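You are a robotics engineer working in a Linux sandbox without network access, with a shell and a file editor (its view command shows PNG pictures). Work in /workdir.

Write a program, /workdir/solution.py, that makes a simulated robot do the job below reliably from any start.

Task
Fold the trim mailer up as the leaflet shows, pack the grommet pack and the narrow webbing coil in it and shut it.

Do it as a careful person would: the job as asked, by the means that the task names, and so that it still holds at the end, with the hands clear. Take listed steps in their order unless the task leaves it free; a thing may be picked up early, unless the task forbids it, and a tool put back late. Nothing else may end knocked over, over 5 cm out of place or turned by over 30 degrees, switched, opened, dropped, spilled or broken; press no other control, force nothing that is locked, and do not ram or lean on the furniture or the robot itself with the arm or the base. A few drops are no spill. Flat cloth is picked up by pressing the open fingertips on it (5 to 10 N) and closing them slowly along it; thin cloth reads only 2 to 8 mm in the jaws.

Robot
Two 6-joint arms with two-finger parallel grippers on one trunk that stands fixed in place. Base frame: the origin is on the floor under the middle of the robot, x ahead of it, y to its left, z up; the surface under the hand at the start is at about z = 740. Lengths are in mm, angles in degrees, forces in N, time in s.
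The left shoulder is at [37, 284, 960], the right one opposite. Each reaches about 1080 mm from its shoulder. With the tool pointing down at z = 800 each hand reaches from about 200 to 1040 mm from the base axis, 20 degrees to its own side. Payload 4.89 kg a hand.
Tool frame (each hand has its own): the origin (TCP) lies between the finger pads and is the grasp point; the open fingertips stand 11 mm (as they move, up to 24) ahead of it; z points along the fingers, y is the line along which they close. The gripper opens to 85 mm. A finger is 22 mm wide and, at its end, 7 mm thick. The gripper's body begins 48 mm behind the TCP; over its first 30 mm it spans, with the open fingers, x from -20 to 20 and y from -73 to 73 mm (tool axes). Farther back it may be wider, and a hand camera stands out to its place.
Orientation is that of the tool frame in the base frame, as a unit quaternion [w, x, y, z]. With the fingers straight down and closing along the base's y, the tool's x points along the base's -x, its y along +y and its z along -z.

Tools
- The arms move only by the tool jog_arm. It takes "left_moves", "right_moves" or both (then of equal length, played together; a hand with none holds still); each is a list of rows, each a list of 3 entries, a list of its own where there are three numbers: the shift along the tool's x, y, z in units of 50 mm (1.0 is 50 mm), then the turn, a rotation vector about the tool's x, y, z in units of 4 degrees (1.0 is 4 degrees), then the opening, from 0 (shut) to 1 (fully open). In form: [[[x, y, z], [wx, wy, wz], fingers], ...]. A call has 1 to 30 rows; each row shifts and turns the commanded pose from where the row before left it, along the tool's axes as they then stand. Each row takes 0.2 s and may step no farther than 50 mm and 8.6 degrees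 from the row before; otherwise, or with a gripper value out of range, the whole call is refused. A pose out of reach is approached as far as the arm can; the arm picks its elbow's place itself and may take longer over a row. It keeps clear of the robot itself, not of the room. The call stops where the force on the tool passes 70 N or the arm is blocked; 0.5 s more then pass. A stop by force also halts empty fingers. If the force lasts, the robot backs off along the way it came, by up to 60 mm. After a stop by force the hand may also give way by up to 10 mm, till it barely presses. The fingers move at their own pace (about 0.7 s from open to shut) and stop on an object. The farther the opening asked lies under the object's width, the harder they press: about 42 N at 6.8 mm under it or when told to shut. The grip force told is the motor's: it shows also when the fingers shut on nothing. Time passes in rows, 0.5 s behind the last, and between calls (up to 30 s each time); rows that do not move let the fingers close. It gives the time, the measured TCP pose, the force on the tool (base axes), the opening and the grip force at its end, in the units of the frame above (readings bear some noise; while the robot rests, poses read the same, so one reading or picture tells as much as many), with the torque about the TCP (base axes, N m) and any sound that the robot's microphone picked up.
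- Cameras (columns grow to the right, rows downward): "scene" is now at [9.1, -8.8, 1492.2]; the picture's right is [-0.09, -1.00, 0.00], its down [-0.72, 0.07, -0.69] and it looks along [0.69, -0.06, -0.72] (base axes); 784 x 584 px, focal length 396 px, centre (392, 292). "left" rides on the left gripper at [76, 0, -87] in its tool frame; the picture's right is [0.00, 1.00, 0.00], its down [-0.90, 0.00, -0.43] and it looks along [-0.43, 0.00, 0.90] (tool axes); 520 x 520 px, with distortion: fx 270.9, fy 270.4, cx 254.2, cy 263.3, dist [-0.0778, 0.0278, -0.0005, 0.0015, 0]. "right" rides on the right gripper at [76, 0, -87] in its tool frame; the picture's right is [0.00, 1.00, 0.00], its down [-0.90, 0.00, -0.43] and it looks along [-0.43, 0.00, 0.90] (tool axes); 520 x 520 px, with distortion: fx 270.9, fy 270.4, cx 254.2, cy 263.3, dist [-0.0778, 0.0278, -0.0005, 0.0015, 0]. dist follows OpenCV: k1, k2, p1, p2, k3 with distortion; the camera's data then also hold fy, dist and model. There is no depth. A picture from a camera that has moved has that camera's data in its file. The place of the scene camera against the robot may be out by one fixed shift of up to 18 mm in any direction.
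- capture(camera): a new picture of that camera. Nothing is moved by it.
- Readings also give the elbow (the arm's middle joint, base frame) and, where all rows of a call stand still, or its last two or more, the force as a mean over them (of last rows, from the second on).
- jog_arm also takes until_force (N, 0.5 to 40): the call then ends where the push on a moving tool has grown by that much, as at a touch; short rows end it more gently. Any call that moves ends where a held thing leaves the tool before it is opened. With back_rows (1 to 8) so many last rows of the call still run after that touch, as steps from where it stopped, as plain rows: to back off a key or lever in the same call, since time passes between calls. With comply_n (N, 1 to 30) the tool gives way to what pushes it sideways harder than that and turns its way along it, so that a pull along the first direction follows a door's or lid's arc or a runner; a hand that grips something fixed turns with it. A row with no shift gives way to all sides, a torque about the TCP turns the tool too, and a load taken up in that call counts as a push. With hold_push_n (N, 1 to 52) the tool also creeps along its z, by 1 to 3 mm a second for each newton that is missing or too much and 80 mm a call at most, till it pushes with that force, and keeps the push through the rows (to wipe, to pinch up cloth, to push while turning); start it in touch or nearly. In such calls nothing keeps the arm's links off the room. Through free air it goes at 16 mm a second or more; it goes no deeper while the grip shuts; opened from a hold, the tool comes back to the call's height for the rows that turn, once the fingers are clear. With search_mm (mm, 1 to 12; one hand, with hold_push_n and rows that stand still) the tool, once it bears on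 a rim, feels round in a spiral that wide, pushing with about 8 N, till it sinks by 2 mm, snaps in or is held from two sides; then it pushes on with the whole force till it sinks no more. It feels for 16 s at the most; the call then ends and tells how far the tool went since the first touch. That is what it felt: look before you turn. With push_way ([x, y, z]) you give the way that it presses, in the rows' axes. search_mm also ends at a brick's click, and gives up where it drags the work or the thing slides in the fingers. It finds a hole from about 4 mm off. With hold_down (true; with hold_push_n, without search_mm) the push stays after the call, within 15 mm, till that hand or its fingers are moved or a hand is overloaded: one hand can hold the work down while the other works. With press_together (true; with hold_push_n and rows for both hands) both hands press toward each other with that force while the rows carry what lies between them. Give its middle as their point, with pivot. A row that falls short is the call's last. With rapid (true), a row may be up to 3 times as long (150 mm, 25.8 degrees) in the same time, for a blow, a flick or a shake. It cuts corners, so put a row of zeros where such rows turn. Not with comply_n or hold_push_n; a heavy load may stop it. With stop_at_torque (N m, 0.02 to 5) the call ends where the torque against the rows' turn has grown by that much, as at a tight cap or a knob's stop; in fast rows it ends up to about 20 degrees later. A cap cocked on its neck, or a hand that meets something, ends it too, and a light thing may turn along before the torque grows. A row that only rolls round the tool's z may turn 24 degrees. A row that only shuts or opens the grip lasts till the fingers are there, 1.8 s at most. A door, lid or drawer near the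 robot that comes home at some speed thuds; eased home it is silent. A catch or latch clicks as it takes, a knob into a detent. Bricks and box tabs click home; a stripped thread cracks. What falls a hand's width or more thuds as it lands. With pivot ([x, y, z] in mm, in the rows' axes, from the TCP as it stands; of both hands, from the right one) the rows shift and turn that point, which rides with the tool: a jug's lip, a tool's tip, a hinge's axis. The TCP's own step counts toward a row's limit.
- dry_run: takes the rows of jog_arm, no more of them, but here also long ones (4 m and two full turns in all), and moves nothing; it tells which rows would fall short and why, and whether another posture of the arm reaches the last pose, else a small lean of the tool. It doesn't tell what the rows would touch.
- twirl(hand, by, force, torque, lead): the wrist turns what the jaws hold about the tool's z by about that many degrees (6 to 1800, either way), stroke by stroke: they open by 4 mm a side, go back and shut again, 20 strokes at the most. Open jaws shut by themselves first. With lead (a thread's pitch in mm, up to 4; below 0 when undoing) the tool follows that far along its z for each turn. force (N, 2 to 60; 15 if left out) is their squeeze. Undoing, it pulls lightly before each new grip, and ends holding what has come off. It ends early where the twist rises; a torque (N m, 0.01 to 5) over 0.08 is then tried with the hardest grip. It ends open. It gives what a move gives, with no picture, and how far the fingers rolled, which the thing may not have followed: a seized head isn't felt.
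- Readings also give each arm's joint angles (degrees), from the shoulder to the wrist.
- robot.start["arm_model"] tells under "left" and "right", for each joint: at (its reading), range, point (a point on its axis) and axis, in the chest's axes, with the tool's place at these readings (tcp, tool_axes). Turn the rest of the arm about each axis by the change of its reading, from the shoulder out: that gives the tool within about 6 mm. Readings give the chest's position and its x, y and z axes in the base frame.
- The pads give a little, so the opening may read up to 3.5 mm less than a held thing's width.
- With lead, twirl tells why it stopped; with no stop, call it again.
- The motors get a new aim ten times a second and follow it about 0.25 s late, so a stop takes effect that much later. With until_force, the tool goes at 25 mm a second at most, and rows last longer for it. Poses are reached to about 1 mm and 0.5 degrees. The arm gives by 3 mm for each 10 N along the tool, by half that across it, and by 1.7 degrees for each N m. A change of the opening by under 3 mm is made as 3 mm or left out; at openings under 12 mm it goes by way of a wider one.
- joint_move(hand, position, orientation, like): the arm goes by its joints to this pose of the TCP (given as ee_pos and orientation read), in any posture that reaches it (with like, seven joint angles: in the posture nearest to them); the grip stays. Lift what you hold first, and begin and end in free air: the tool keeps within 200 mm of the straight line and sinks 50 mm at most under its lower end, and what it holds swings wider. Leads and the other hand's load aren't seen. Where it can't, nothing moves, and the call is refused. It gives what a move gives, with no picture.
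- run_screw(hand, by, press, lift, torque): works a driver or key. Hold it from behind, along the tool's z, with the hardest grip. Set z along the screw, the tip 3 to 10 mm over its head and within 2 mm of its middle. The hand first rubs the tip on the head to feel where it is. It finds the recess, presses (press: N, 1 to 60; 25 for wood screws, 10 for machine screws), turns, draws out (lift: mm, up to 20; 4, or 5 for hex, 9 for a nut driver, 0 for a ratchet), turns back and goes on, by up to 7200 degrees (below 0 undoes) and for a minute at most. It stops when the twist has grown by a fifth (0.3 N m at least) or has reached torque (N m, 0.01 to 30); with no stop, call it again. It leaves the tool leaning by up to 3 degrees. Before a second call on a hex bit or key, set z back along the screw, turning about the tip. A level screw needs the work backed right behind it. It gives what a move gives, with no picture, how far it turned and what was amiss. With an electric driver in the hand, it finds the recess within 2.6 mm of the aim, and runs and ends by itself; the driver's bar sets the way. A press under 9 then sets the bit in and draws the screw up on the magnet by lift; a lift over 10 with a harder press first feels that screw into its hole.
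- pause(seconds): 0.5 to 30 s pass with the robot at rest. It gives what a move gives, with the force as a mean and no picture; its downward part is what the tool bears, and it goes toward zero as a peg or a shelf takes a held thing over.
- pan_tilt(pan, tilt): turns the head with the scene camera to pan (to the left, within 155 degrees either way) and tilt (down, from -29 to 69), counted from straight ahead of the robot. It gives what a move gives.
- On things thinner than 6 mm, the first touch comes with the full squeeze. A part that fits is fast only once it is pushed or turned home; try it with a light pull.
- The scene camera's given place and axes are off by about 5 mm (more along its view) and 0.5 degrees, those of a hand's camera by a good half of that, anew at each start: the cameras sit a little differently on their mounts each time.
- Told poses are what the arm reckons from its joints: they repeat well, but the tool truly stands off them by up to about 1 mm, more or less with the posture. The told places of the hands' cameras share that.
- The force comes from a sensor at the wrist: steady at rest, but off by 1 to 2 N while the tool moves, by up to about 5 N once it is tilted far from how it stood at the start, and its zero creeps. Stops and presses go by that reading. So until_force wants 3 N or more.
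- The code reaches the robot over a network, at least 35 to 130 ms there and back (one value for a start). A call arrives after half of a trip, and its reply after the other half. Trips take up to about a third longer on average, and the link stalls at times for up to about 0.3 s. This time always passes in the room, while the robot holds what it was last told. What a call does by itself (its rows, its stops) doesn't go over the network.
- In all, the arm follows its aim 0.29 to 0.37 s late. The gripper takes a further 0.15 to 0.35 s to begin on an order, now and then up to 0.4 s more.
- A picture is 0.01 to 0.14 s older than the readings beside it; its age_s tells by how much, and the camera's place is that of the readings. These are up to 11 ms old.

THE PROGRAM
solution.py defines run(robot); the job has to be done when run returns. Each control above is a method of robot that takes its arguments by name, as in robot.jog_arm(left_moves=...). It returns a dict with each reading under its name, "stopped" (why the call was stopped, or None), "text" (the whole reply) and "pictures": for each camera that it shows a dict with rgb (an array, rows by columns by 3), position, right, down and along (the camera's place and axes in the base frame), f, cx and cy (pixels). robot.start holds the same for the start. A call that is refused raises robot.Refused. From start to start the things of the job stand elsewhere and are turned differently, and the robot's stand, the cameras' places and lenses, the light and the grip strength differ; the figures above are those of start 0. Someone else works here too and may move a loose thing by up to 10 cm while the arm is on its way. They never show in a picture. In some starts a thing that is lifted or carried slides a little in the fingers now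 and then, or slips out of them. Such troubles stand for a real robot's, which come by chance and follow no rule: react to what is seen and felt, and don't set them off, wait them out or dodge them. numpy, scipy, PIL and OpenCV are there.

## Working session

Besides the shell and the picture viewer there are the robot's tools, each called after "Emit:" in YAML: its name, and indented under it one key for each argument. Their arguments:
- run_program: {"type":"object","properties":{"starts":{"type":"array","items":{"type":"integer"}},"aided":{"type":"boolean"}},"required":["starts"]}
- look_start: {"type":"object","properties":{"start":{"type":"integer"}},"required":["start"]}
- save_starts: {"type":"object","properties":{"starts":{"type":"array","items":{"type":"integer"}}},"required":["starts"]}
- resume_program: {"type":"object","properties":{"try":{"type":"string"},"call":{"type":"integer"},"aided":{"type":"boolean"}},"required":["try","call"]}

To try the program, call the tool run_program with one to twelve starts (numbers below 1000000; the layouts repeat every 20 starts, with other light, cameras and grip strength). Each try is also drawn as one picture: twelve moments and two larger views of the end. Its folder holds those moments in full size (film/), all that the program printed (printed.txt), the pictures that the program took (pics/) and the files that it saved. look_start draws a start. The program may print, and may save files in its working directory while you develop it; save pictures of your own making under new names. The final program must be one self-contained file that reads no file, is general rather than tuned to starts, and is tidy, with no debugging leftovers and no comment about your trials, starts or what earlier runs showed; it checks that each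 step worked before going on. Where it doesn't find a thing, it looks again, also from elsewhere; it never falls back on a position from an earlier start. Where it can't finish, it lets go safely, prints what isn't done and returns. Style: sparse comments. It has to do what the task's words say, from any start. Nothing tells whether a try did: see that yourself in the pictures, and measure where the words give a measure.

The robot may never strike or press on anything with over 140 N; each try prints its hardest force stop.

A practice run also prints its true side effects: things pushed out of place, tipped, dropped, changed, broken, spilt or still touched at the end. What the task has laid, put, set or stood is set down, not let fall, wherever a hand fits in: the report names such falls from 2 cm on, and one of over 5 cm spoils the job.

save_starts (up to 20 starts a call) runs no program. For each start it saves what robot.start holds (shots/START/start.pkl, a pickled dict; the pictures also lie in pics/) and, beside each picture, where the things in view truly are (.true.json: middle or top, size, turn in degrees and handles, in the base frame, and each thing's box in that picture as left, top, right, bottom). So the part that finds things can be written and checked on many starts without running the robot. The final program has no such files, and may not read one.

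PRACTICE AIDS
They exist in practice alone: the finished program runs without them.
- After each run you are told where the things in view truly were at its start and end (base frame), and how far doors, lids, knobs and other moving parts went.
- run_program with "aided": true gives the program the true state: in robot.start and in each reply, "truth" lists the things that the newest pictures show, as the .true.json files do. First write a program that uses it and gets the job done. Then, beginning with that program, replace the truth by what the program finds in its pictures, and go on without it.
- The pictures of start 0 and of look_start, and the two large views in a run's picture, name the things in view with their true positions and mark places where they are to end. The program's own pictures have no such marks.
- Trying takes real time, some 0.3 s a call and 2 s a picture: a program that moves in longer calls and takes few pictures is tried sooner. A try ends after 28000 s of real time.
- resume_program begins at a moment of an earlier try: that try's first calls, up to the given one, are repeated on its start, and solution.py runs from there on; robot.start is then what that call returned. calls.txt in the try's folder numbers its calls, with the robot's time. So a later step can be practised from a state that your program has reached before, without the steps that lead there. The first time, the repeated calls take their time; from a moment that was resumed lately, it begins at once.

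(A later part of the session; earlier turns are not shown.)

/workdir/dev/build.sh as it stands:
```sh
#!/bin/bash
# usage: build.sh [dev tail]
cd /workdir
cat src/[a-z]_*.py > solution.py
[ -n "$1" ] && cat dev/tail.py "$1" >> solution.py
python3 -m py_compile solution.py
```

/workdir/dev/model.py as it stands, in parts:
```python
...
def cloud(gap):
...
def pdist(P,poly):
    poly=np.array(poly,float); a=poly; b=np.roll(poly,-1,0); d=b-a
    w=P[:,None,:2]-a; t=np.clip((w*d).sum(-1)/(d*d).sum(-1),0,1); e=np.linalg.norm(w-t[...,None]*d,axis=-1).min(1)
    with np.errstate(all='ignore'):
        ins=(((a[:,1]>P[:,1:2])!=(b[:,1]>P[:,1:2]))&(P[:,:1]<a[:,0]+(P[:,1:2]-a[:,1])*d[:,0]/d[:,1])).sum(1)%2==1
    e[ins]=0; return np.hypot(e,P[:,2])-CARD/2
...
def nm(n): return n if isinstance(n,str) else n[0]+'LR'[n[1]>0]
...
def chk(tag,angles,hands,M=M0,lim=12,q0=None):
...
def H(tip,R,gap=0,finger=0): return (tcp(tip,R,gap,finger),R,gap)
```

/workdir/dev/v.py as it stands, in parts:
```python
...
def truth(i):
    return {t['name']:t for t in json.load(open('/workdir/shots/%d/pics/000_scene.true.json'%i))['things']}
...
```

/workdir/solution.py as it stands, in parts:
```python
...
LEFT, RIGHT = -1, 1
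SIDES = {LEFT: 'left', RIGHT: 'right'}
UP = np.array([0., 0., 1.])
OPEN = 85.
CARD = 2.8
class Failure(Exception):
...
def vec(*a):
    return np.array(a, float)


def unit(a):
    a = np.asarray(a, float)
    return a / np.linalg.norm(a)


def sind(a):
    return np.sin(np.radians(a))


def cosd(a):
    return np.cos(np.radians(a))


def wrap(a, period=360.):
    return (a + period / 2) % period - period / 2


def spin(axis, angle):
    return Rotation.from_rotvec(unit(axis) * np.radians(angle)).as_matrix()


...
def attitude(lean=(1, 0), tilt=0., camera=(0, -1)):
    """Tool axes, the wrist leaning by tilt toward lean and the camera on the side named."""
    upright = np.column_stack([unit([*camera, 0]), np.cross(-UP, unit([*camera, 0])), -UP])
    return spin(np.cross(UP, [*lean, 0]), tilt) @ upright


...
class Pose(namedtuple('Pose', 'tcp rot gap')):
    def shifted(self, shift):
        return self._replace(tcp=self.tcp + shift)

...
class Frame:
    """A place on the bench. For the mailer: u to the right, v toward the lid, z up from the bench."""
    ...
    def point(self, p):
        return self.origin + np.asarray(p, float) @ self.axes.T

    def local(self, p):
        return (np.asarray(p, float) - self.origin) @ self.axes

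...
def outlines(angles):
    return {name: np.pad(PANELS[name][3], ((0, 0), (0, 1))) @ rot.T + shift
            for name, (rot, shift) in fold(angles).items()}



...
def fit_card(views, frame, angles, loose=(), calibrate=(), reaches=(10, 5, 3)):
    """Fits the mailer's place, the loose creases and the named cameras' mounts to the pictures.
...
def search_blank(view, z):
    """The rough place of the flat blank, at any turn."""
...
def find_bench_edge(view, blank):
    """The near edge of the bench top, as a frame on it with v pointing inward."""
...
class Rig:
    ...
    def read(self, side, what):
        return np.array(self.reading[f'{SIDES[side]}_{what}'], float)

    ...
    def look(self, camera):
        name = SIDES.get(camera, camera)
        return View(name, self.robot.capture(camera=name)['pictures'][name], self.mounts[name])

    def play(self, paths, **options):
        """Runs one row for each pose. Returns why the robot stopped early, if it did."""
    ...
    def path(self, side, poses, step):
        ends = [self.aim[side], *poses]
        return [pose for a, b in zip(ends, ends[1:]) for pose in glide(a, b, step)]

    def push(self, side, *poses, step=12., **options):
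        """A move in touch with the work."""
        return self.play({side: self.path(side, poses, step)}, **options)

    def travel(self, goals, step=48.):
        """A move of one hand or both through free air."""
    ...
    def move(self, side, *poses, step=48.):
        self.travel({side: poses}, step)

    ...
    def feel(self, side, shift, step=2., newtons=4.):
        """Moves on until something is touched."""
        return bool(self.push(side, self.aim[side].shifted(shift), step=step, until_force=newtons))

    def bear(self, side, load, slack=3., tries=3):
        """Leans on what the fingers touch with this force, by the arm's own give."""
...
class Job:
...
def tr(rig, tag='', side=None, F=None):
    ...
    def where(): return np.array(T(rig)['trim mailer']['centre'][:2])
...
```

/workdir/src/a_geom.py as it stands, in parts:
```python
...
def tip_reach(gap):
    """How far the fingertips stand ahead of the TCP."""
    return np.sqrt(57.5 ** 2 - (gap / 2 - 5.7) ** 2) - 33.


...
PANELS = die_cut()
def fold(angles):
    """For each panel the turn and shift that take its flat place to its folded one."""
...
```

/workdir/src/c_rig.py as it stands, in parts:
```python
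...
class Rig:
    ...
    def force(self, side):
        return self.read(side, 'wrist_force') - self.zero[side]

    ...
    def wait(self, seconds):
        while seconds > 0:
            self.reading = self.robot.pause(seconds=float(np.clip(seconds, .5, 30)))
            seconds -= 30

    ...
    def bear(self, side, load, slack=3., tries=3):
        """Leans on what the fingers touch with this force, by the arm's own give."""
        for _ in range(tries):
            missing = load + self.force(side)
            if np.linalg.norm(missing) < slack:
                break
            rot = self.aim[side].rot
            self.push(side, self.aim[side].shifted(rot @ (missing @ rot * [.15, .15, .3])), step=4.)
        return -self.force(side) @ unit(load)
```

```bash
cd /workdir
cat > src/d_job.py <<'E'


# ---------------------------------------------------------------- the job

BENCH_Z = 740.
BENCH_DEPTH = 390.
OVERHANG = 32.
BLANK = np.vstack(list(outlines({}).values()))
NOOK = vec(141, 57, 0)


def rolled(angle):
    """The fingers straight down, the camera turned this far from the front toward the right."""
    return attitude(camera=(sind(angle), -cosd(angle)))


def in_reach(side, point, slack=0.):
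    return np.hypot(point[0] - 60, point[1] + side * 420) < 880 + slack


class Job:
    def __init__(self, robot):
        self.rig = Rig(robot)
        self.box = self.bench = None
        self.angles, self.level = {}, {}

    def rest_pose(self, side):
        return Frame([430, 0, BENCH_Z], -90).pose((side * 450, 0, 270), rolled(0), OPEN)

    def find_blank(self):
        rig = self.rig
        for pan, tilt in ((0, 46), (0, 46), (12, 50), (-12, 42)):
            rig.reading = rig.robot.pan_tilt(pan=pan, tilt=tilt)
            view = rig.look('scene')
            frame, score = search_blank(view, BENCH_Z)
            if score > .65:
                self.box = fit_card([view], frame, {}, reaches=(6, 4, 3))[0]
                return
            rig.travel({side: [self.rest_pose(side)] for side in SIDES})
        raise Failure('the blank was not found')

    def view_blank(self, roll, height):
        middle = self.box.point((0, 30, 0))
        over = Frame([min(middle[0], 740), np.clip(middle[1], -120, 120), middle[2]], -90)
        self.rig.travel({side: [over.pose((side * 140, 0, height), attitude(
            (side, 0), 12, (side * sind(roll), -cosd(roll))))] for side in SIDES})
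        return [self.rig.look(side) for side in SIDES]

    def survey_blank(self):
        """Looks at the flat blank from above and notes where it and the bench edge are."""
        for roll, height in ((-15, 190), (-15, 230), (20, 260)):
            views = self.view_blank(roll, height)
            frame, score = max((search_blank(view, self.box.origin[2]) for view in views), key=lambda f: f[1])
            frame, _, support = fit_card(views, frame, {}, calibrate=SIDES.values())
            for view in views:
                self.bench = self.bench or find_bench_edge(view, frame)
            if score > .4 and sum(support.values()) > 180:
                self.box = frame
                if self.bench:
                    return views
            else:
                self.find_blank()
        raise Failure('the blank was not seen clearly from above')

    def work_place(self):
        return Frame(self.bench.point((0, 113 - OVERHANG, 0)), self.bench.yaw)

    def blank_way(self, turn):
        """The blank's places as it turns and goes to the front edge, clear of the back of the bench."""
        def home(yaw):
            depths = (BLANK @ spin(UP, yaw - self.bench.yaw).T)[:, 1]
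            return vec(0, min(-OVERHANG - depths.min(), BENCH_DEPTH - depths.max(), 160), 0)
        away = self.bench.local(self.box.origin) - home(self.box.yaw)
        count = int(max(abs(turn) / 6, np.linalg.norm(away) / 12, 2)) + 1
        return [Frame(self.bench.point(home(self.box.yaw + turn * t) + away * (1 - t) ** 2), self.box.yaw + turn * t)
                for t in np.linspace(0, 1, count + 1)]

    def plan_shift(self):
        """Picks two opposite nooks of the blank, one for each hand, and the way they can take it."""
        wanted, plans = wrap(self.bench.yaw - self.box.yaw), []
        for signs in ((1, 1, 0), (1, -1, 0), (-1, 1, 0), (-1, -1, 0)):
            nooks = {side: side * NOOK * signs for side in SIDES}
            slant = wrap(self.box.yaw + 90 + np.degrees(np.arctan2(*nooks[RIGHT][1::-1])))
            turn = np.clip(slant + wanted, -72, 72) - slant
            way = self.blank_way(turn)
            if abs(slant) < 75 and abs(turn) > min(abs(wanted), 15) - 1e-3 and all(
                    in_reach(side, place.point(nooks[side] * 1.15)) for side in SIDES for place in way):
                plans.append((abs(turn) - abs(slant + turn / 2) / 100, nooks, way, turn))
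        return max(plans, key=lambda plan: plan[0])[1:] if plans else None

    def touch_down(self, side, pose, *before):
        self.rig.move(side, *before, pose.shifted(6 * UP))
        if not self.rig.feel(side, -14 * UP):
            raise Failure('the fingers touched nothing where they were to press')

    def draw_nearer(self):
        """Slides the blank toward the robot under a fingertip."""
        rig, side = self.rig, RIGHT if self.box.origin[1] < 0 else LEFT
        pose = Frame(self.box.origin, -90).pose((0, 0, CARD), attitude((0, -1), 25))
        rig.move(-side, self.rest_pose(-side))
        self.touch_down(side, pose, pose.shifted(60 * UP))
        rig.bear(side, -9 * UP, tries=1)
        pull = 110 * unit(self.work_place().origin - self.box.origin)
        rig.push(side, rig.aim[side].shifted(pull), step=10.)
        rig.move(side, rig.aim[side].shifted(40 * UP))
        self.box = Frame(self.box.origin + .6 * pull, self.box.yaw)

    def shift_blank(self, nooks, way, turn):
        """Steers the blank between two fingertips set on the bench beside it."""
        rig = self.rig
        quarter = round(wrap(self.bench.yaw - self.box.yaw - turn / 2) / 90)
        half = vec(11, 7, 0) if quarter % 2 else vec(7, 11, 0)

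        def pose(side, place, play, z):
            tip = nooks[side] + np.sign(nooks[side]) * (half + play)
            return place.pose(tip + (z - place.origin[2]) * UP, rolled(90 * quarter))
        z = self.box.origin[2]
        rig.travel({side: [pose(side, way[0], 8, z + height) for height in (70, 7)] for side in SIDES})
        for side in SIDES:
            on_bench = self.bench.local(rig.aim[side].tip())[1] > 10
            if side not in self.level and on_bench and rig.feel(side, -14 * UP):
                self.level[side] = rig.pose(side).tip()[2]
        if not self.level:
            raise Failure('the bench top was not felt')
        self.bench.origin[2] = z = min(self.level.values())
        low = {side: min(self.level.get(side, z), z + 1.5) + .5 for side in SIDES}
        rig.play({side: rig.path(side, [pose(side, way[0], 8, low[side])]
                                 + [pose(side, place, 1.5, low[side]) for place in way], 50.) for side in SIDES})
        rig.travel({side: [pose(side, way[-1], 4, z + height) for height in (2, 40)] for side in SIDES})
        self.box = Frame([*way[-1].origin[:2], z], way[-1].yaw)

    def line_up(self):
        """Brings the blank square to the front edge of the bench, its front wall overhanging."""
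        for _ in range(8):
            views = self.survey_blank()
            off = self.work_place().local(self.box.origin)
            if self.level and abs(off[0]) < 20 and abs(off[1]) < 6 and abs(wrap(self.box.yaw - self.bench.yaw)) < 3:
                return self.calibrate(views + self.view_blank(80, 170))
            plan = self.plan_shift()
            if plan:
                self.shift_blank(*plan)
            else:
                self.draw_nearer()
        raise Failure('the blank could not be lined up')

    def calibrate(self, views):
        """The flat blank, seen from several sides, tells how each hand's camera truly sits."""
        self.box, _, support = fit_card(views, self.box, {}, calibrate=SIDES.values())
        if sum(support.values()) < 300:
            raise Failure('the cameras could not be set by the blank')
E
cat > dev/t4.py <<'E'
exec(open('/workdir/dev/v.py').read())
for f in ('c_rig','d_job'): exec(open('/workdir/src/%s.py'%f).read())
for i in range(20):
    m=truth(i)['trim mailer']; J=Job.__new__(Job); J.box=Frame([*m['centre'][:2],740],m['yaw']); J.bench=Frame([552,0,740],-90); s=''
    for k in range(8):
        p=J.plan_shift()
        if p is None: J.box=Frame(J.box.origin+60*unit(J.work_place().origin-J.box.origin),J.box.yaw); s+=' drag'; continue
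        J.box=p[1][-1]; s+=' %.0f(%d)'%(p[2],len(p[1]))
        if abs(wrap(J.box.yaw+90))<1: break
    print(i,s,J.box.origin)
E
python3 dev/t4.py
cat > dev/e1.py <<'E'

def run(robot):
    job = Job(robot); rig = job.rig
    job.find_blank(); print('scene', job.box.origin, job.box.yaw); tr(rig)
    sv = job.survey_blank
    def survey(*a, **k):
        v = sv(*a, **k); print('seen', job.box.origin, round(job.box.yaw, 2), 'bench', job.bench.origin, round(job.bench.yaw, 2), job.level); tr(rig); return v
    job.survey_blank = survey
    job.line_up()
    print('cal', job.box.origin, job.box.yaw, {k: np.round(v, 2).tolist() for k, v in rig.mounts.items()}); tr(rig)
E
dev/build.sh dev/e1.py
```

```text
0  -8(7) [633.   0. 740.]
1  10(4) [633.   0. 740.]
2  24(11) [633.   0. 740.]
3  11(10) [633.   0. 740.]
4  drag drag drag drag drag drag drag drag [682.3   16.63 740.  ]
5  0(7) [633.   0. 740.]
6  6(7) [633.   0. 740.]
7  -33(10) [633.   0. 740.]
8  15(8) [633.   0. 740.]
9  drag drag drag drag drag drag drag drag [661.77  22.69 740.  ]
10  10(8) [633.   0. 740.]
11  -1(11) [633.   0. 740.]
12  -33(7) [633.   0. 740.]
13  -27(6) [633.   0. 740.]
14  -14(13) [633.   0. 740.]
15  drag drag drag drag drag drag drag drag [690.82 -10.18 740.  ]
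16  2(10) [633.   0. 740.]
17  drag drag drag drag drag drag drag drag [663.43  17.13 740.  ]
18  drag drag drag drag drag drag drag drag [661.02   0.57 740.  ]
19  drag drag drag drag drag drag drag drag [651.58  -7.43 740.  ]
```

```bash
cd /workdir; sed -i 's/BENCH_DEPTH - depths.max(), 160), 0)/BENCH_DEPTH - depths.max(), 135), 0)/' src/d_job.py; python3 dev/t4.py | grep -E "^(4|9|15|17|18|19) "
```

```text
4  drag 25(7) 86(16) [633.   0. 740.]
9  44(11) 86(16) [633.   0. 740.]
15  86(16) 86(16) [633.   0. 740.]
17  drag 31(7) 86(16) [633.   0. 740.]
18  drag 28(6) 86(16) [633.   0. 740.]
19  -38(9) -86(16) [633.   0. 740.]
```

```bash
cd /workdir; cat > dev/p2.py <<'E'
exec(open('/workdir/dev/model.py').read())
for tip,lean,tilt,cam in (((-20,-5,6),(-1,0),55,(0,-1)),((-50,-5,6),(-1,0),60,(0,-1)),((-50,-5,6),(-1,-.2),60,(0,-1)),((-20,-5,6),(-1,-.3),60,(.3,-1)),((0,-25,6),(0,-1),48,(0,-1)),((0,-25,6),(-.5,-.87),50,(.5,-.87)),((0,-25,6),(-.5,-.87),50,(-.5,-.87)),((0,5,6),(-1,0),40,(0,-1)),((0,0,6),(-1,-.2),45,(-1,-.2))):
    h=H(tip,attitude(lean,tilt,cam)); print(tip,lean,tilt,cam)
    for A in ({'back':134,'lid':5},{'back':95,'front':134},{'back':95,'front':100}):
        chk('    ',A,{LEFT:h},lim=22)
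E
python3 dev/p2.py | cut -c1-170
```

```text
(-20, -5, 6) (-1, 0) 55 (0, -1)
     L[base:backingR -1, back:linkL 0, lid:linkL -1, back earL:linkR 3, outerL:couplerR 3, topL:couplerR 19, wingL:palm -1] low couplerR 5 q[5, 107, 162, 35, 8]
     L[base:backingR -1, front:followerL -1, back:block 20, lid:block 15, front earL:linkR -1, back earL:block 0, outerL:couplerR 3, topL:couplerR 19, wingL:block -1] low
     L[base:backingR -1, front:linkL 21, back:block 20, lid:block 15, front earL:body 17, back earL:block 0, outerL:couplerR 3, topL:couplerR 19, wingL:block -1] low coup
(-50, -5, 6) (-1, 0) 60 (0, -1)
     L[base:padR -1, back:linkL 1, lid:followerL -1, back earL:linkL 3, outerL:couplerR -1, topL:couplerR -1, innerL:couplerR -1, wingL:palm -1] low couplerR -4 q[1, 109,
     L[base:padR -1, front:followerL -1, front earL:linkL -1, back earL:block 12, outerL:couplerR -1, topL:couplerR -1, innerL:couplerR -1, wingL:block 20] low couplerR -
     L[base:padR -1, front earL:linkL 21, back earL:block 12, outerL:couplerR -1, topL:couplerR -1, innerL:couplerR -1, wingL:block 20] low couplerR -4 q[1, 109, 159, 30,
(-50, -5, 6) (-1, -0.2) 60 (0, -1)
     L[base:backingR -1, back:linkL 9, lid:couplerL -1, back earL:linkL 12, outerL:couplerR -1, topL:couplerR -1, innerL:couplerR -1, wingL:couplerL -1] low couplerR -5 q
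     L[base:backingR -1, front:followerL -1, front earL:palm -1, outerL:couplerR -1, topL:couplerR -1, innerL:couplerR -1] low couplerR -5 q[1, 114, 186, 32, 12]
     L[base:backingR -1, front:linkL 11, front earL:linkL 6, outerL:couplerR -1, topL:couplerR -1, innerL:couplerR -1] low couplerR -5 q[1, 114, 186, 32, 12]
(-20, -5, 6) (-1, -0.3) 60 (0.3, -1)
     L[base:padR -1, front:couplerR 14, back:linkL 11, lid:couplerL -1, front earL:couplerR 8, back earL:block 12, outerL:couplerR -1, topL:couplerR 19, wingL:linkL -1] l
     L[base:padR -1, front:linkR -1, front earL:palm -1, outerL:couplerR -1, topL:couplerR 19] low couplerR -4 q[5, 113, 200, 36, 39]
     L[base:padR -1, front:linkL -0, front earL:linkR -1, outerL:couplerR -1, topL:couplerR 19] low couplerR -4 q[5, 113, 200, 36, 39]
(0, -25, 6) (0, -1) 48 (0, -1)
     L[base:padL -1, front:padL 12, lid:block 4, tuck:block -1] low camera 14 q[36, 110, 203, 116, 26]
     L[base:padL -1, front:backingL -1] low camera 14 q[36, 110, 203, 116, 26]
     L[base:padL -1, front:linkL -1] low camera 14 q[36, 110, 203, 116, 26]
(0, -25, 6) (-0.5, -0.87) 50 (0.5, -0.87)
     L[base:padR -1, front:couplerR 8, lid:couplerL -1, tuck:block -1, wingL:block 5] low couplerR 10 q[25, 118, 219, 86, 56]
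     L[base:padR -1, front:padL -1] low couplerR 10 q[25, 118, 219, 86, 56]
     L[base:padR -1, front:padL -1] low couplerR 10 q[25, 118, 219, 86, 56]
(0, -25, 6) (-0.5, -0.87) 50 (-0.5, -0.87)
     L[base:padL -1, front:padL 11, lid:block -1, tuck:block -1, wingL:couplerR 16] low camera 9 q[25, 118, 219, 86, -3]
     L[base:padL -1, front:padL -1] low camera 9 q[25, 118, 219, 86, -3]
     L[base:padL -1, front:linkL -1, front earL:couplerR 7] low camera 9 q[25, 118, 219, 86, -3]
(0, 5, 6) (-1, 0) 40 (0, -1)
     L[base:padR -1, back:followerL -1, lid:palm -1, tuck:camera -1, back earL:couplerR -1, wingL:palm -1] low followerR 22 q[11, 102, 156, 51, 14]
     L[base:padR -1, front:linkR 1, back:block 17, lid:block -1, tuck:body 20, front earL:couplerR 9, back earL:block 20, wingL:block -1] low followerR 22 q[11, 102, 156,
     L[base:padR -1, back:block 17, lid:block -1, tuck:body 20, back earL:block 20, wingL:block -1] low followerR 22 q[11, 102, 156, 51, 14]
(0, 0, 6) (-1, -0.2) 45 (-1, -0.2)
     L[base:padL -1, back:couplerR -1, lid:linkL -1, tuck:body 14, front earL:camera 22, back earL:palm 20, outerL:camera 18, topL:camera 21, wingL:body -1] low linkL 21 
     L[base:padL -1, front:linkL -1, back:couplerR 3, lid:couplerR -1, front earL:camera -1, back earL:couplerR 7, outerL:camera 18, topL:camera 21, wingL:couplerR 2] low
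     L[base:padL -1, front:couplerL -1, back:couplerR 3, lid:couplerR -1, front earL:camera -0, back earL:couplerR 7, outerL:camera 18, topL:camera 21, wingL:couplerR 2] 
```

```bash
cd /workdir; cat >> dev/model.py <<'E'
def table(h,edge=-81):
    p,R,gap=h; best=(99,'')
    for n,V in cloud(gap).items():
        if n[0] in('pad','backing'): continue
        V=V@R.T+p; d=np.where(V[:,1]>edge,V[:,2],np.hypot(np.maximum(V[:,2],0),V[:,1]-edge)).min(); best=min(best,(round(d),nm(n)))
    return best
E
cat > dev/p2.py <<'E'
exec(open('/workdir/dev/model.py').read())
for v in(-32,-42):
  for tilt in(48,54,60):
    h=H((10,v,8),attitude((0,-1),tilt,(0,-1))); print(v,tilt,table(h),end='')
    chk('    ',{'back':133,'lid':7},{LEFT:h},lim=25)
print('front')
for tip,lean,tilt,cam in (((-20,10,6),(-1,-.1),30,(0,-1)),((-20,12,6),(-1,0),40,(-1,0)),((-30,12,6),(-1,0),40,(-1,-.3)),((-45,10,6),(-1,0),50,(-1,0)),((-20,5,6),(-1,-.3),25,(-.5,-1)),((-20,10,6),(-1,-.4),25,(-.3,-1))):
    h=H(tip,attitude(lean,tilt,cam)); print(tip,lean,tilt,cam)
    for A in ({'back':92,'lid':3,'front':134},):
        chk('    ',A,{LEFT:h},lim=22)
E
python3 dev/p2.py | cut -c1-190
```

```text
-32 48 (21, 'linkL')     L[base:padL -1, front:padL 9, lid:block 11, tuck:block -1] low camera 16 q[37, 110, 202, 117, 27]
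-32 54 (16, 'linkL')     L[base:padL -1, front:padL 7, lid:block 19, tuck:block 9] low camera 1 q[39, 110, 211, 120, 25]
-32 60 (11, 'linkL')     L[base:padL -1, front:padL 6, tuck:block 21] low camera -14 q[40, 108, 220, 124, 22]
-42 48 (21, 'linkL')     L[base:padL -1, front:padL 2, lid:block 19, tuck:block 3] low camera 16 q[38, 111, 203, 117, 28]
-42 54 (17, 'linkL')     L[base:padL -1, front:padL 1, tuck:block 16] low camera 1 q[39, 111, 212, 121, 26]
-42 60 (13, 'linkL')     L[base:padL -1, front:padL 1] low camera -14 q[40, 109, 220, 124, 23]
front
(-20, 10, 6) (-1, -0.1) 30 (0, -1)
     L[base:padR -1, front:linkR 4, lid:block -1, tuck:body 15, front earL:couplerR 11, wingL:block -1] low followerR 30 q[13, 102, 154, 62, 16]
(-20, 12, 6) (-1, 0) 40 (-1, 0)
     L[base:padL -1, front:couplerL -1, back:couplerR -1, lid:couplerR -1, tuck:block 15, front earL:couplerL 17, back earL:couplerR 7, wingL:palm -1] low linkL 24 q[9, 102, 154, 51, -78]
(-30, 12, 6) (-1, 0) 40 (-1, -0.3)
     L[base:padR -1, front:followerL -1, back:couplerR -1, lid:block -1, tuck:block 18, front earL:linkL 12, back earL:couplerR -1, wingL:palm -1] low linkR 23 q[8, 103, 154, 50, -63]
(-45, 10, 6) (-1, 0) 50 (-1, 0)
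     L[base:padL -1, front:followerL -1, back:couplerR -1, lid:couplerR 2, front earL:couplerL -1, back earL:couplerR -1, outerL:linkL 15, innerL:camera 6, wingL:couplerR -0] low camera 9 q[
(-20, 5, 6) (-1, -0.3) 25 (-0.5, -1)
     L[base:padR -1, front:linkL -1, back:couplerR 21, lid:block -1, tuck:block 11, back earL:couplerR 22, wingL:block 4] low followerR 33 q[16, 104, 158, 69, -8]
(-20, 10, 6) (-1, -0.4) 25 (-0.3, -1)
     L[base:padR -1, front:linkL -1, lid:block -1, tuck:block 10, front earL:couplerR 19, wingL:block -0] low followerR 33 q[16, 104, 161, 71, 2]
```

```bash
cd /workdir; cat >> dev/model.py <<'E'
_s={}
def sparse(gap):
    gap=round(gap)
    if gap not in _s:
        V=np.vstack([V for n,V in cloud(gap).items()]); V=V[np.unique(np.round(V/5),axis=0,return_index=True)[1]]
        _s[gap]=V[V[:,2]<tip_reach(gap)-18]
    return _s[gap]
def clear(h,As,skip=(),edge=-81):
    p,R,gap=h; V=sparse(gap)@R.T+p
    best=np.where(V[:,1]>edge,V[:,2],np.hypot(np.maximum(V[:,2],0),V[:,1]-edge)).min()-3+5
    for A in As:
        for pn,(r,t) in fold(A).items():
            if pn in skip or abs(r[2,2])>.999 and t[2]<2: continue
            L=(V-t)@r; L=L[np.abs(L[:,2])<best+2]
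            if len(L): best=min(best,pdist(L,PANELS[pn][3]).min())
    return best
def att(az,tilt,roll): return attitude((cosd(az),sind(az)),tilt,(sind(roll),-cosd(roll)))
E
cat > dev/p2.py <<'E'
exec(open('/workdir/dev/model.py').read())
import itertools
As=[{'back':92,'lid':3,'front':f} for f in(115,134)]
L=[]
for u,v,az,tilt,roll in itertools.product((-60,-35),(14,22,30),(185,200,220,245),(18,28,38,48),(-25,0,25)):
    L.append((round(clear(H((u,v,7),att(az,tilt,roll)),As)),u,v,az,tilt,roll))
for l in sorted(L)[::-1][:10]: print(l)
E
time python3 dev/p2.py
```

```text
(9, -60, 30, 200, 48, 25)
(6, -35, 30, 245, 28, 0)
(6, -60, 30, 245, 28, 0)
(5, -60, 30, 220, 38, 0)
(5, -60, 30, 185, 48, 0)
(5, -60, 14, 185, 48, 0)
(4, -35, 30, 220, 38, 0)
(4, -35, 22, 220, 28, 0)
(4, -60, 22, 220, 28, 0)
(4, -60, 22, 185, 48, 0)
real	0m3.481s
user	0m2.927s
sys	0m0.150s
```

```bash
cd /workdir; cat > dev/p2.py <<'E'
exec(open('/workdir/dev/model.py').read())
import itertools
As=[{'back':92,'lid':3,'front':f} for f in(100,115,134)]
L=[]
for u,v,az,tilt,roll in itertools.product((-65,-72),(15,22,30),(180,190,200),(45,49,53),(0,10,20,30)):
    L.append((round(clear(H((u,v,8),att(az,tilt,roll)),As)),u,v,az,tilt,roll))
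for l in sorted(L)[::-1][:6]:
    print(l,end=''); chk('',As[2],{LEFT:H((*l[1:3],8),att(*l[3:]))},lim=18)
E
time python3 dev/p2.py
```

```text
(13, -72, 30, 200, 49, 10) L[base:padR -1, front:linkL 16, back:padL 14, front earL:linkR 13, back earL:linkL 14, outerL:backingR 5, topL:couplerR 13, innerL:couplerR 14, wingL:block 18] low couplerR 14 q[3, 112, 183, 46, 23]
(13, -72, 22, 190, 53, 10) L[base:backingR -1, front:linkL 15, front earL:linkR 13, back earL:linkL 17, outerL:backingR 4, topL:couplerR 8, innerL:couplerR 8] low couplerR 11 q[0, 110, 171, 38, 17]
(13, -72, 22, 190, 49, 10) L[base:padR -0, front:linkL 14, front earL:linkR 13, back earL:linkL 16, outerL:backingR 4, topL:couplerR 14, innerL:couplerR 14, wingL:couplerL 17] low couplerR 15 q[2, 110, 169, 42, 17]
(13, -72, 22, 190, 49, 0) L[base:padR -1, front:linkL 13, front earL:linkL 14, back earL:linkR 17, outerL:backingR 5, topL:couplerR 13, innerL:couplerR 13, wingL:block 14] low couplerR 14 q[2, 110, 169, 42, 7]
(13, -72, 22, 190, 45, 10) L[base:padR 0, front:linkL 14, back:linkL 17, front earL:linkR 13, back earL:linkL 16, outerL:backingR 5, wingL:block 13] low couplerR 19 q[3, 109, 166, 46, 18]
(13, -72, 15, 180, 53, 0) L[base:backingR -1, front:linkL 13, front earL:linkL 13, outerL:backingR 4, topL:couplerR 8, innerL:couplerR 8] low couplerR 11 q[0, 106, 153, 37, 0]
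real	0m5.880s
user	0m5.566s
sys	0m0.188s
```

```bash
cd /workdir; cat >> src/a_geom.py <<'E'


def spot_on(panel, spot, angles):
    """Where a point of the flat blank lies once folded, and how its panel is turned."""
    rot, shift = fold(angles)[panel]
    return rot @ vec(*spot, 0) + shift, rot


def standoff(rot, normal):
    """How far from a face the point between the shut fingertips is when they touch it."""
    corners = [(x * a, y * b, z) for x, y, z in ((11, 7, 0), (7.5, 12.5, -7), (11, 7, -10))
               for a in (1, -1) for b in (1, -1)]
    return -(corners @ rot.T @ normal).min()
E
cat > src/e_fold.py <<'E'

    # ------------------------------------------------------------ creasing

    def hold(self, side, spot, rot, newtons=32., over=110.):
        """Pins the floor of the mailer to the bench."""
        pose = self.box.pose((*spot, CARD + standoff(rot, UP)), rot)
        self.touch_down(side, pose, pose.shifted(over * UP))
        if self.rig.bear(side, -newtons * UP, slack=4.) < newtons * .7:
            raise Failure('the mailer could not be held down')

    def let_go(self, side):
        rig = self.rig
        rig.push(side, rig.pose(side)._replace(gap=0.).shifted(2 * UP), step=5.)

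    def pry(self, side, panel, spot, outward, camera, crease, stages, newtons):
        """Lifts a flap off the bench by the friction of one pad against its edge."""
        rig, outward = self.rig, unit([*outward, 0])

        def pose(angle, depth, tilt):
            point, turn = spot_on(panel, spot, {**self.angles, crease: angle})
            rot = attitude(outward[:2], tilt, camera)
            return self.box.pose(point - depth * turn @ outward, rot, 60., np.sign(rot[:, 1] @ outward))

        start = pose(0, -8, 12)
        self.touch_down(side, start, start.shifted(70 * UP))
        rig.push(side, rig.aim[side].shifted(.2 * UP))
        way = self.box.axes @ outward
        if not rig.feel(side, -16 * way, step=1.5):
            raise Failure('the edge of a flap was not felt')
        miss = rig.aim[side].tcp - pose(0, 0, 12).tcp
        self.note('edge', side, miss)
        depth, last = 0., 0.
        for angle, tilt in ((0, 12), (0, 12), *stages):
            bearing = rig.force(side) @ self.box.axes @ spot_on(panel, spot, {crease: last})[1] @ outward
            depth += np.clip(.25 * (newtons - bearing), -1.5, 2.5)
            rig.push(side, *[pose(a, depth, tilt).shifted(miss) for a in np.linspace(
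                last, angle, int((angle - last) / 5) + 2)[1:]], step=4. + last / 2)
            last = angle
            self.note('pry %d %.1f' % (angle, depth), side)

    def behind(self, panel, spot, angles, rot, clear=0.):
        """The pose whose shut fingertips touch the outer face of a panel at this spot."""
        point, turn = spot_on(panel, spot, {**self.angles, **angles})
        return self.box.pose(point - turn[:, 2] * (CARD / 2 + clear + standoff(rot, -turn[:, 2])), rot)

    def raise_back(self):
        rig, wing = self.rig, ('wing', RIGHT)
        self.hold(LEFT, (10, -36), attitude((0, -1), 55), over=60.)
        self.note('held')
        self.pry(RIGHT, wing, (111, 206.4), (.33, .94), (.94, -.33), 'back',
                 [(a, 12) for a in (1.5, 3, 5, 7.5, 10.5, 14, 18, 23, 30, 40, 52)], 7.)
        rig.push(RIGHT, rig.aim[RIGHT].shifted(self.box.axes @ vec(45, 25, 5)), step=20.)
        self.note('off')
        rot, spot = attitude((1, 0), 45), (104, 165)
        under = self.behind(wing, spot, {'back': 11}, rot)
        outside = under.shifted(self.box.axes @ vec(50, 0, 0))
        rig.move(RIGHT, outside.shifted(50 * UP), outside)
        self.note('outside')
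        rig.push(RIGHT, under)
        self.note('under')
        for a0, a1 in ((11, 50), (50, 90), (90, 125), (125, 136)):
            rig.push(RIGHT, *[self.behind(wing, spot, {'back': a}, rot) for a in np.linspace(a0, a1, 7)[1:]], step=20.)
            self.note('back %d' % a1, RIGHT)
        for k in range(3):
            rig.wait(30)
            self.note('waited', RIGHT)
            rig.push(RIGHT, *[self.behind(wing, spot, {'back': a}, rot) for a in np.linspace(136, 70, 7)[1:]], step=25.)
            self.note('rest')
            if k < 2:
                rig.push(RIGHT, *[self.behind(wing, spot, {'back': a}, rot) for a in np.linspace(70, 136, 7)[1:]], step=25.)
        rig.move(RIGHT, rig.aim[RIGHT].shifted(self.box.axes @ vec(70, 0, 20)))
        self.let_go(LEFT)
        rig.move(LEFT, rig.aim[LEFT].shifted(self.box.axes @ vec(0, -40, 60)))
        self.note('done')
E
cat >> dev/tail.py <<'E'
Job.note = lambda self, tag='', side=None, *more: tr(self.rig, tag + ''.join(' %s' % m for m in more), side, self.box)
def state(job):
    print('STATE job.box = Frame(%s, %.2f); job.bench = Frame(%s, %.2f); job.level = %s' % (np.round(job.box.origin, 1).tolist(), job.box.yaw, np.round(job.bench.origin, 1).tolist(), job.bench.yaw, {k: round(float(v), 1) for k, v in job.level.items()}), '; job.rig.mounts.update({%s})' % ', '.join('%r: vec(*%s)' % (k, np.round(v, 2).tolist()) for k, v in job.rig.mounts.items() if v.any()))
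def guarded(f):
    def run(robot):
        job = Job(robot)
        try: f(job, job.rig)
        except Failure as e: print('FAILURE', e); job.note('fail')
    return run
E
cat > dev/e1.py <<'E'

@guarded
def run(job, rig):
    job.find_blank(); print('scene', job.box.origin, job.box.yaw)
    sv = job.survey_blank
    def survey(*a, **k):
        v = sv(*a, **k); print('seen', job.box.origin, round(job.box.yaw, 2), 'bench', job.bench.origin, round(job.bench.yaw, 2), job.level); tr(rig); return v
    job.survey_blank = survey
    job.line_up(); state(job); tr(rig)
    job.raise_back()
E
dev/build.sh dev/e1.py
cat > dev/p2.py <<'E'
exec(open('/workdir/dev/model.py').read())
hold=H((10,-36,12),attitude((0,-1),55))
R=attitude((.33,.94),12,(.94,-.33)); f=np.sign(R[1,1])
for a in(0,30,52):
    chk('pry%d'%a,{'back':a},{LEFT:hold,RIGHT:H(spot_on(('wing',1),(111,206.4),{'back':a})[0],R,60,f)})
R=attitude((1,0),45)
for a in(11,50,90,136):
    p,t=spot_on(('wing',1),(104,165),{'back':a}); n=-t[:,2]
    chk('sw%d'%a,{'back':a},{LEFT:hold,RIGHT:H(p+n*(1.4+standoff(R,n)),R)})
E
python3 dev/p2.py | cut -c1-260
```

```text
pry0 L[base:padL 0, front:padL 8] low camera 3 q[39, 110, 212, 121, 25] | R[lid:padR 11, wingR:padL -1] low followerL 37 q[12, 47, 99, 84, -60] | hands 181 arms 224
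pry30 L[base:padL 0, front:padL 8] low camera 3 q[39, 110, 212, 121, 25] | R[wingR:padL -1] low followerL 112 q[12, 50, 95, 84, -59] | hands 183 arms 212
pry52 L[base:padL 0, front:padL 8] low camera 3 q[39, 110, 212, 121, 25] | R[wingR:padL -1] low followerL 155 q[12, 58, 95, 84, -59] | hands 176 arms 207
sw11 L[base:padL 0, front:padL 8] low camera 3 q[39, 110, 212, 121, 25] | R[wingR:padR -1] low couplerL 17 q[0, 77, 132, 45, -1] | hands 199 arms 270
sw50 L[base:padL 0, front:padL 8] low camera 3 q[39, 110, 212, 121, 25] | R[wingR:backingR -1] low couplerL 85 q[-1, 83, 129, 45, -1] | hands 188 arms 257
sw90 L[base:padL 0, front:padL 8] low camera 3 q[39, 110, 212, 121, 25] | R[wingR:linkR -1] low couplerL 121 q[-1, 96, 132, 45, -1] | hands 153 arms 214
sw136 L[base:padL 0, front:padL 8] low camera 3 q[39, 110, 212, 121, 25] | R[wingR:padL -0] low couplerL 97 q[-1, 111, 142, 45, -1] | hands 79 arms 154
```

```bash
cd /workdir; python3 - <<'E'
s=open('src/e_fold.py').read()
s=s.replace("""        rot, spot = attitude((1, 0), 45), (104, 165)
        under = self.behind(wing, spot, {'back': 11}, rot)
""","""
        def pose(angle):
            return self.behind(wing, (104, 165), {'back': angle}, attitude((1, .3 * sind(angle)), 45))
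        under = pose(11)
""")
s=s.replace("self.behind(wing, spot, {'back': a}, rot) for","pose(a) for")
open('src/e_fold.py','w').write(s)
E
dev/build.sh dev/e1.py
```

```text
(no output)
```

Emit:
run_program:
  starts: [10]
  aided: true

```text
start 10: the program ran to its end; ended at 168 s after 56 calls; force stops 0; side effects: none; picture: runs/016_start10/film.png
truly, at the start (base frame, mm): trim mailer middle [726.0, 7.0, 741.0], turned -100.0 degrees; grommet pack middle [918.0, -275.0, 748.0], turned -109.0 degrees; trim mailer inside top [730.0, 6.0, 743.0], turned -100.0 degrees; narrow webbing coil middle [861.0, 225.0, 748.0], turned -125.0 degrees; trim mailer left inner wall middle [757.0, 191.0, 741.0], turned to 0.0 degrees (shut 90.0, open 0.0); trim mailer left wall top middle [752.0, 159.0, 741.0], turned to 0.0 degrees (shut 90.0, open 0.0); trim mailer left front ear middle [662.0, 134.0, 741.0], turned to -0.0 degrees (shut 90.0, open 0.0); trim mailer left outer wall middle [746.0, 128.0, 741.0], turned to -0.0 degrees (shut 90.0, open 0.0); trim mailer left back ear middle [828.0, 106.0, 741.0], turned to 0.0 degrees (shut 90.0, open 0.0); trim mailer right inner wall middle [695.0, -177.0, 741.0], turned to 0.0 degrees (shut 90.0, open 0.0); trim mailer front wall middle [642.0, 21.0, 741.0], turned to 0.0 degrees (shut 90.0, open 0.0); trim mailer right wall top middle [700.0, -146.0, 741.0], turned to 0.0 degrees (shut 90.0, open 0.0); trim mailer right outer wall middle [705.0, -114.0, 741.0], turned to -0.0 degrees (shut 90.0, open 0.0); trim mailer left lid wing middle [911.0, 80.0, 741.0], turned to 0.0 degrees (shut 90.0, open 0.0); trim mailer right front ear middle [624.0, -92.0, 741.0], turned to -0.0 degrees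 (shut 90.0, open 0.0); trim mailer back wall middle [810.0, -8.0, 741.0], turned to -0.0 degrees (shut 90.0, open 0.0)
truly, at the end (base frame, mm): trim mailer middle [632.0, 9.0, 741.0], turned -89.0 degrees; grommet pack middle [918.0, -275.0, 748.0], turned -109.0 degrees; trim mailer inside top [636.0, 9.0, 743.0], turned -89.0 degrees; narrow webbing coil middle [861.0, 225.0, 748.0], turned -125.0 degrees; trim mailer front wall middle [547.0, 7.0, 742.0], turned to 0.0 degrees (shut 90.0, open 0.0); trim mailer right front ear middle [550.0, -108.0, 742.0], turned to 0.0 degrees (shut 90.0, open 0.0); trim mailer right back ear middle [718.0, -105.0, 742.0], turned to 0.2 degrees (shut 90.0, open 0.0); trim mailer left front ear middle [546.0, 122.0, 742.0], turned to 0.0 degrees (shut 90.0, open 0.0); trim mailer right outer wall middle [634.0, -114.0, 741.0], turned to -0.0 degrees (shut 90.0, open 0.0); trim mailer right inner wall middle [636.0, -178.0, 742.0], turned to 0.0 degrees (shut 90.0, open 0.0); trim mailer right lid wing middle [804.0, -91.0, 741.0], turned to 0.0 degrees (shut 90.0, open 0.0); trim mailer right wall top middle [635.0, -146.0, 742.0], turned to 0.0 degrees (shut 90.0, open 0.0); trim mailer left outer wall middle [630.0, 131.0, 741.0], turned to -0.0 degrees (shut 90.0, open 0.0); trim mailer back wall middle [718.0, 10.0, 741.0], turned to -0.0 degrees (shut 90.0, open 0.0); trim mailer left wall top middle [629.0, 164.0, 741.0], turned to 0.0 degrees (shut 90.0, open 0.0); trim mailer left back ear middle [714.0, 125.0, 742.0], turned to 0.0 degrees (shut 90.0, open 0.0)
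truly, parts that move: trim mailer left inner wall turns from 90 (shut) to 0 (open) degrees: 0 at the start, 0 to 0 on the way, 0 at the end; trim mailer left wall top turns from 90 (shut) to 0 (open) degrees: 0 at the start, 0 to 0 on the way, 0 at the end; trim mailer left front ear turns from 90 (shut) to 0 (open) degrees: -0 at the start, -0 to -0 on the way, 0 at the end; trim mailer left outer wall turns from 90 (shut) to 0 (open) degrees: -0 at the start, -0 to -0 on the way, -0 at the end; trim mailer left back ear turns from 90 (shut) to 0 (open) degrees: 0 at the start, 0 to 0.1 on the way, 0 at the end; trim mailer right inner wall turns from 90 (shut) to 0 (open) degrees: 0 at the start, 0 to 0 on the way, 0 at the end; trim mailer front wall turns from 90 (shut) to 0 (open) degrees: 0 at the start, 0 to 0 on the way, 0 at the end; trim mailer right wall top turns from 90 (shut) to 0 (open) degrees: 0 at the start, 0 to 0 on the way, 0 at the end
64473), 1: np.float64(739.883703140938)}
 15.7  |  | 638,1 y-90 | L(0,0,0) R(0,0,0)   
STATE job.box = Frame([638.9, 0.4, 739.9], -90.30); job.bench = Frame([555.1, 0.0, 739.9], -89.52); job.level = {-1: 740.1, 1: 739.9} ; job.rig.mounts.update({'left': vec(*[0.49, 0.46, 4.65, -0.14, 0.16, 0.29]), 'right': vec(*[1.42, -1.44, 2.16, -0.2, -0.14, -0.12])})
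 20.0  |  | 638,1 y-90 | L(0,0,0) R(0,0,0)   
 28.8 held |  | 639,0 y-90 | L(-2,-5,24) R(-0,0,0)   
 35.6 edge [-0.9  0.4 -0.1] |  | 637,1 y-90 | L(1,0,1) R(-0,0,0) [100.9 177.8   7.5]  stopped in row 9 (right hand): the force on the to
 36.5 pry 0 1.7 |  | 637,1 y-90 | L(1,-0,1) R(-0,1,-1) [101.4 177.1   7.3]  
 37.4 pry 0 3.3 |  | 635,3 y-90 | L(1,-0,0) R(-0,-0,0) [100.3 174.7   7.6]  
 38.5 pry 1 5.0 |  | 634,3 y-91 | L(1,0,0) R(-1,0,-0) [ 99.4 172.9  10.9]  
 39.5 pry 3 6.8 |  | 634,3 y-91 | L(1,-0,0) R(-0,-0,-0) [ 99.6 171.4  14.7]  
 40.4 pry 5 8.6 |  | 634,3 y-91 | L(0,-0,0) R(0,-0,-0) [ 98.6 169.2  19.7]  
 41.3 pry 7 10.4 |  | 634,3 y-91 | L(0,-0,-0) R(-0,0,-0) [ 98.4 167.   24.8]  
 42.2 pry 10 12.1 |  | 634,3 y-91 | L(1,-0,0) R(-0,-0,0) [ 97.4 164.1  31.9]  
 43.1 pry 14 13.9 |  | 634,3 y-91 | L(1,-0,0) R(0,-0,-0) [ 96.5 160.6  40. ]  
 44.1 pry 18 15.7 |  | 634,3 y-91 | L(1,-0,0) R(-0,-0,-0) [ 96.5 156.3  48.4]  
 45.2 pry 23 17.5 |  | 634,3 y-91 | L(1,-0,1) R(-0,0,-1) [ 95.8 150.8  59.5]  
 46.3 pry 30 19.3 |  | 634,3 y-91 | L(1,-1,0) R(-0,-0,-0) [ 95.3 142.1  72.8]  
 47.6 pry 40 21.1 |  | 634,3 y-91 | L(1,-0,0) R(-0,0,-0) [ 94.5 127.4  90.4]  
 49.0 pry 52 22.9 |  | 634,3 y-91 | L(1,-0,0) R(-0,-0,-0) [ 93.9 106.8 108.2]  
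 50.3 off |  | 634,3 y-91 | L(1,-0,0) R(-0,-0,-0)   
 53.4 outside |  | 634,3 y-91 | L(1,-0,0) R(0,0,0)   
 55.1 under |  | 632,9 y-89 | L(1,0,0) R(1,0,2)   
 57.0 back 50 |  | 632,9 y-89 | L(1,-0,0) R(0,0,-0) [103.3 139.2  73.5]  
 59.0 back 90 |  | 632,9 y-89 | L(1,-0,0) R(-0,0,0) [103.8  69.1 110.3]  
 60.9 back 125 |  | 632,9 y-89 | L(1,-0,0) R(-0,0,0) [103.    3.7  97.9]  
 62.8 back 136 |  | 632,9 y-89 | L(1,-1,0) R(0,0,0) [102.9 -13.6  86.1]  
 93.4 waited |  | 632,9 y-89 | L(1,-0,0) R(0,0,0) [102.8 -13.7  86. ]  
 95.4 rest |  | 632,9 y-89 | L(1,-0,0) R(-0,-0,0)   
127.8 waited |  | 632,9 y-89 | L(0,-1,0) R(-0,0,-0) [103.6 -13.5  86.1]  
129.8 rest |  | 632,9 y-89 | L(1,-0,0) R(-0,-0,-0)   
162.3 waited |  | 632,9 y-89 | L(0,-0,0) R(-0,0,-0) [103.4 -14.1  86.3]  
164.2 rest |  | 632,9 y-89 | L(0,0,0) R(-0,-0,-0)   
168.0 done |  | 632,9 y-89 | L(0,0,0) R(0,-0,-0)
```

```bash
cd /workdir; grep -n "" runs/016_start10/calls.txt | sed -n 12,18p; python3 - <<'E'
s=open('src/e_fold.py').read()
s=s.replace("""        if self.rig.bear(side, -newtons * UP, slack=4.) < newtons * .7:
""","""        rig = self.rig
        rig.bear(side, -newtons * UP, slack=4., tries=2)
        self.note('borne', side)
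        rig.play({side: [rig.aim[side]] * 3}, hold_push_n=newtons, hold_down=True,
                 push_way=(-UP @ rig.aim[side].rot).tolist())
        if rig.force(side)[2] < newtons * .7:
""")
s=s.replace("""        rig.push(side, rig.pose(side)._replace(gap=0.).shifted(2 * UP), step=5.)
""","""        rig.push(side, rig.aim[side].shifted(rig.pose(side).tcp - rig.aim[side].tcp + 3 * UP), step=5.)
""")
s=s.replace("""        for k in range(3):
            rig.wait(30)
""","""        assert rig.force(RIGHT) @ rig.force(RIGHT) > 2
        for k in range(3):
            rig.wait(30)
""")
open('src/e_fold.py','w').write(s)
s=open('src/c_rig.py').read()
s=s.replace("[.15, .15, .3]","[.2, .2, .33]")
open('src/c_rig.py','w').write(s)
E
cat >> dev/tail.py <<'E'
def s10(job):
    job.box = Frame([638.9, 0.4, 739.9], -90.30); job.bench = Frame([555.1, 0.0, 739.9], -89.52); job.level = {-1: 740.1, 1: 739.9} ; job.rig.mounts.update({'left': vec(*[0.49, 0.46, 4.65, -0.14, 0.16, 0.29]), 'right': vec(*[1.42, -1.44, 2.16, -0.2, -0.14, -0.12])})
E
cat > dev/e1.py <<'E'

@guarded
def run(job, rig):
    s10(job)
    job.raise_back()
E
dev/build.sh dev/e1.py
```

```text
12:12 15.7 s capture
13:13 15.8 s capture
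14:14 20.0 s jog_arm
15:15 20.0 s capture
16:16 20.1 s capture
17:17 24.0 s jog_arm
18:18 25.8 s jog_arm
```

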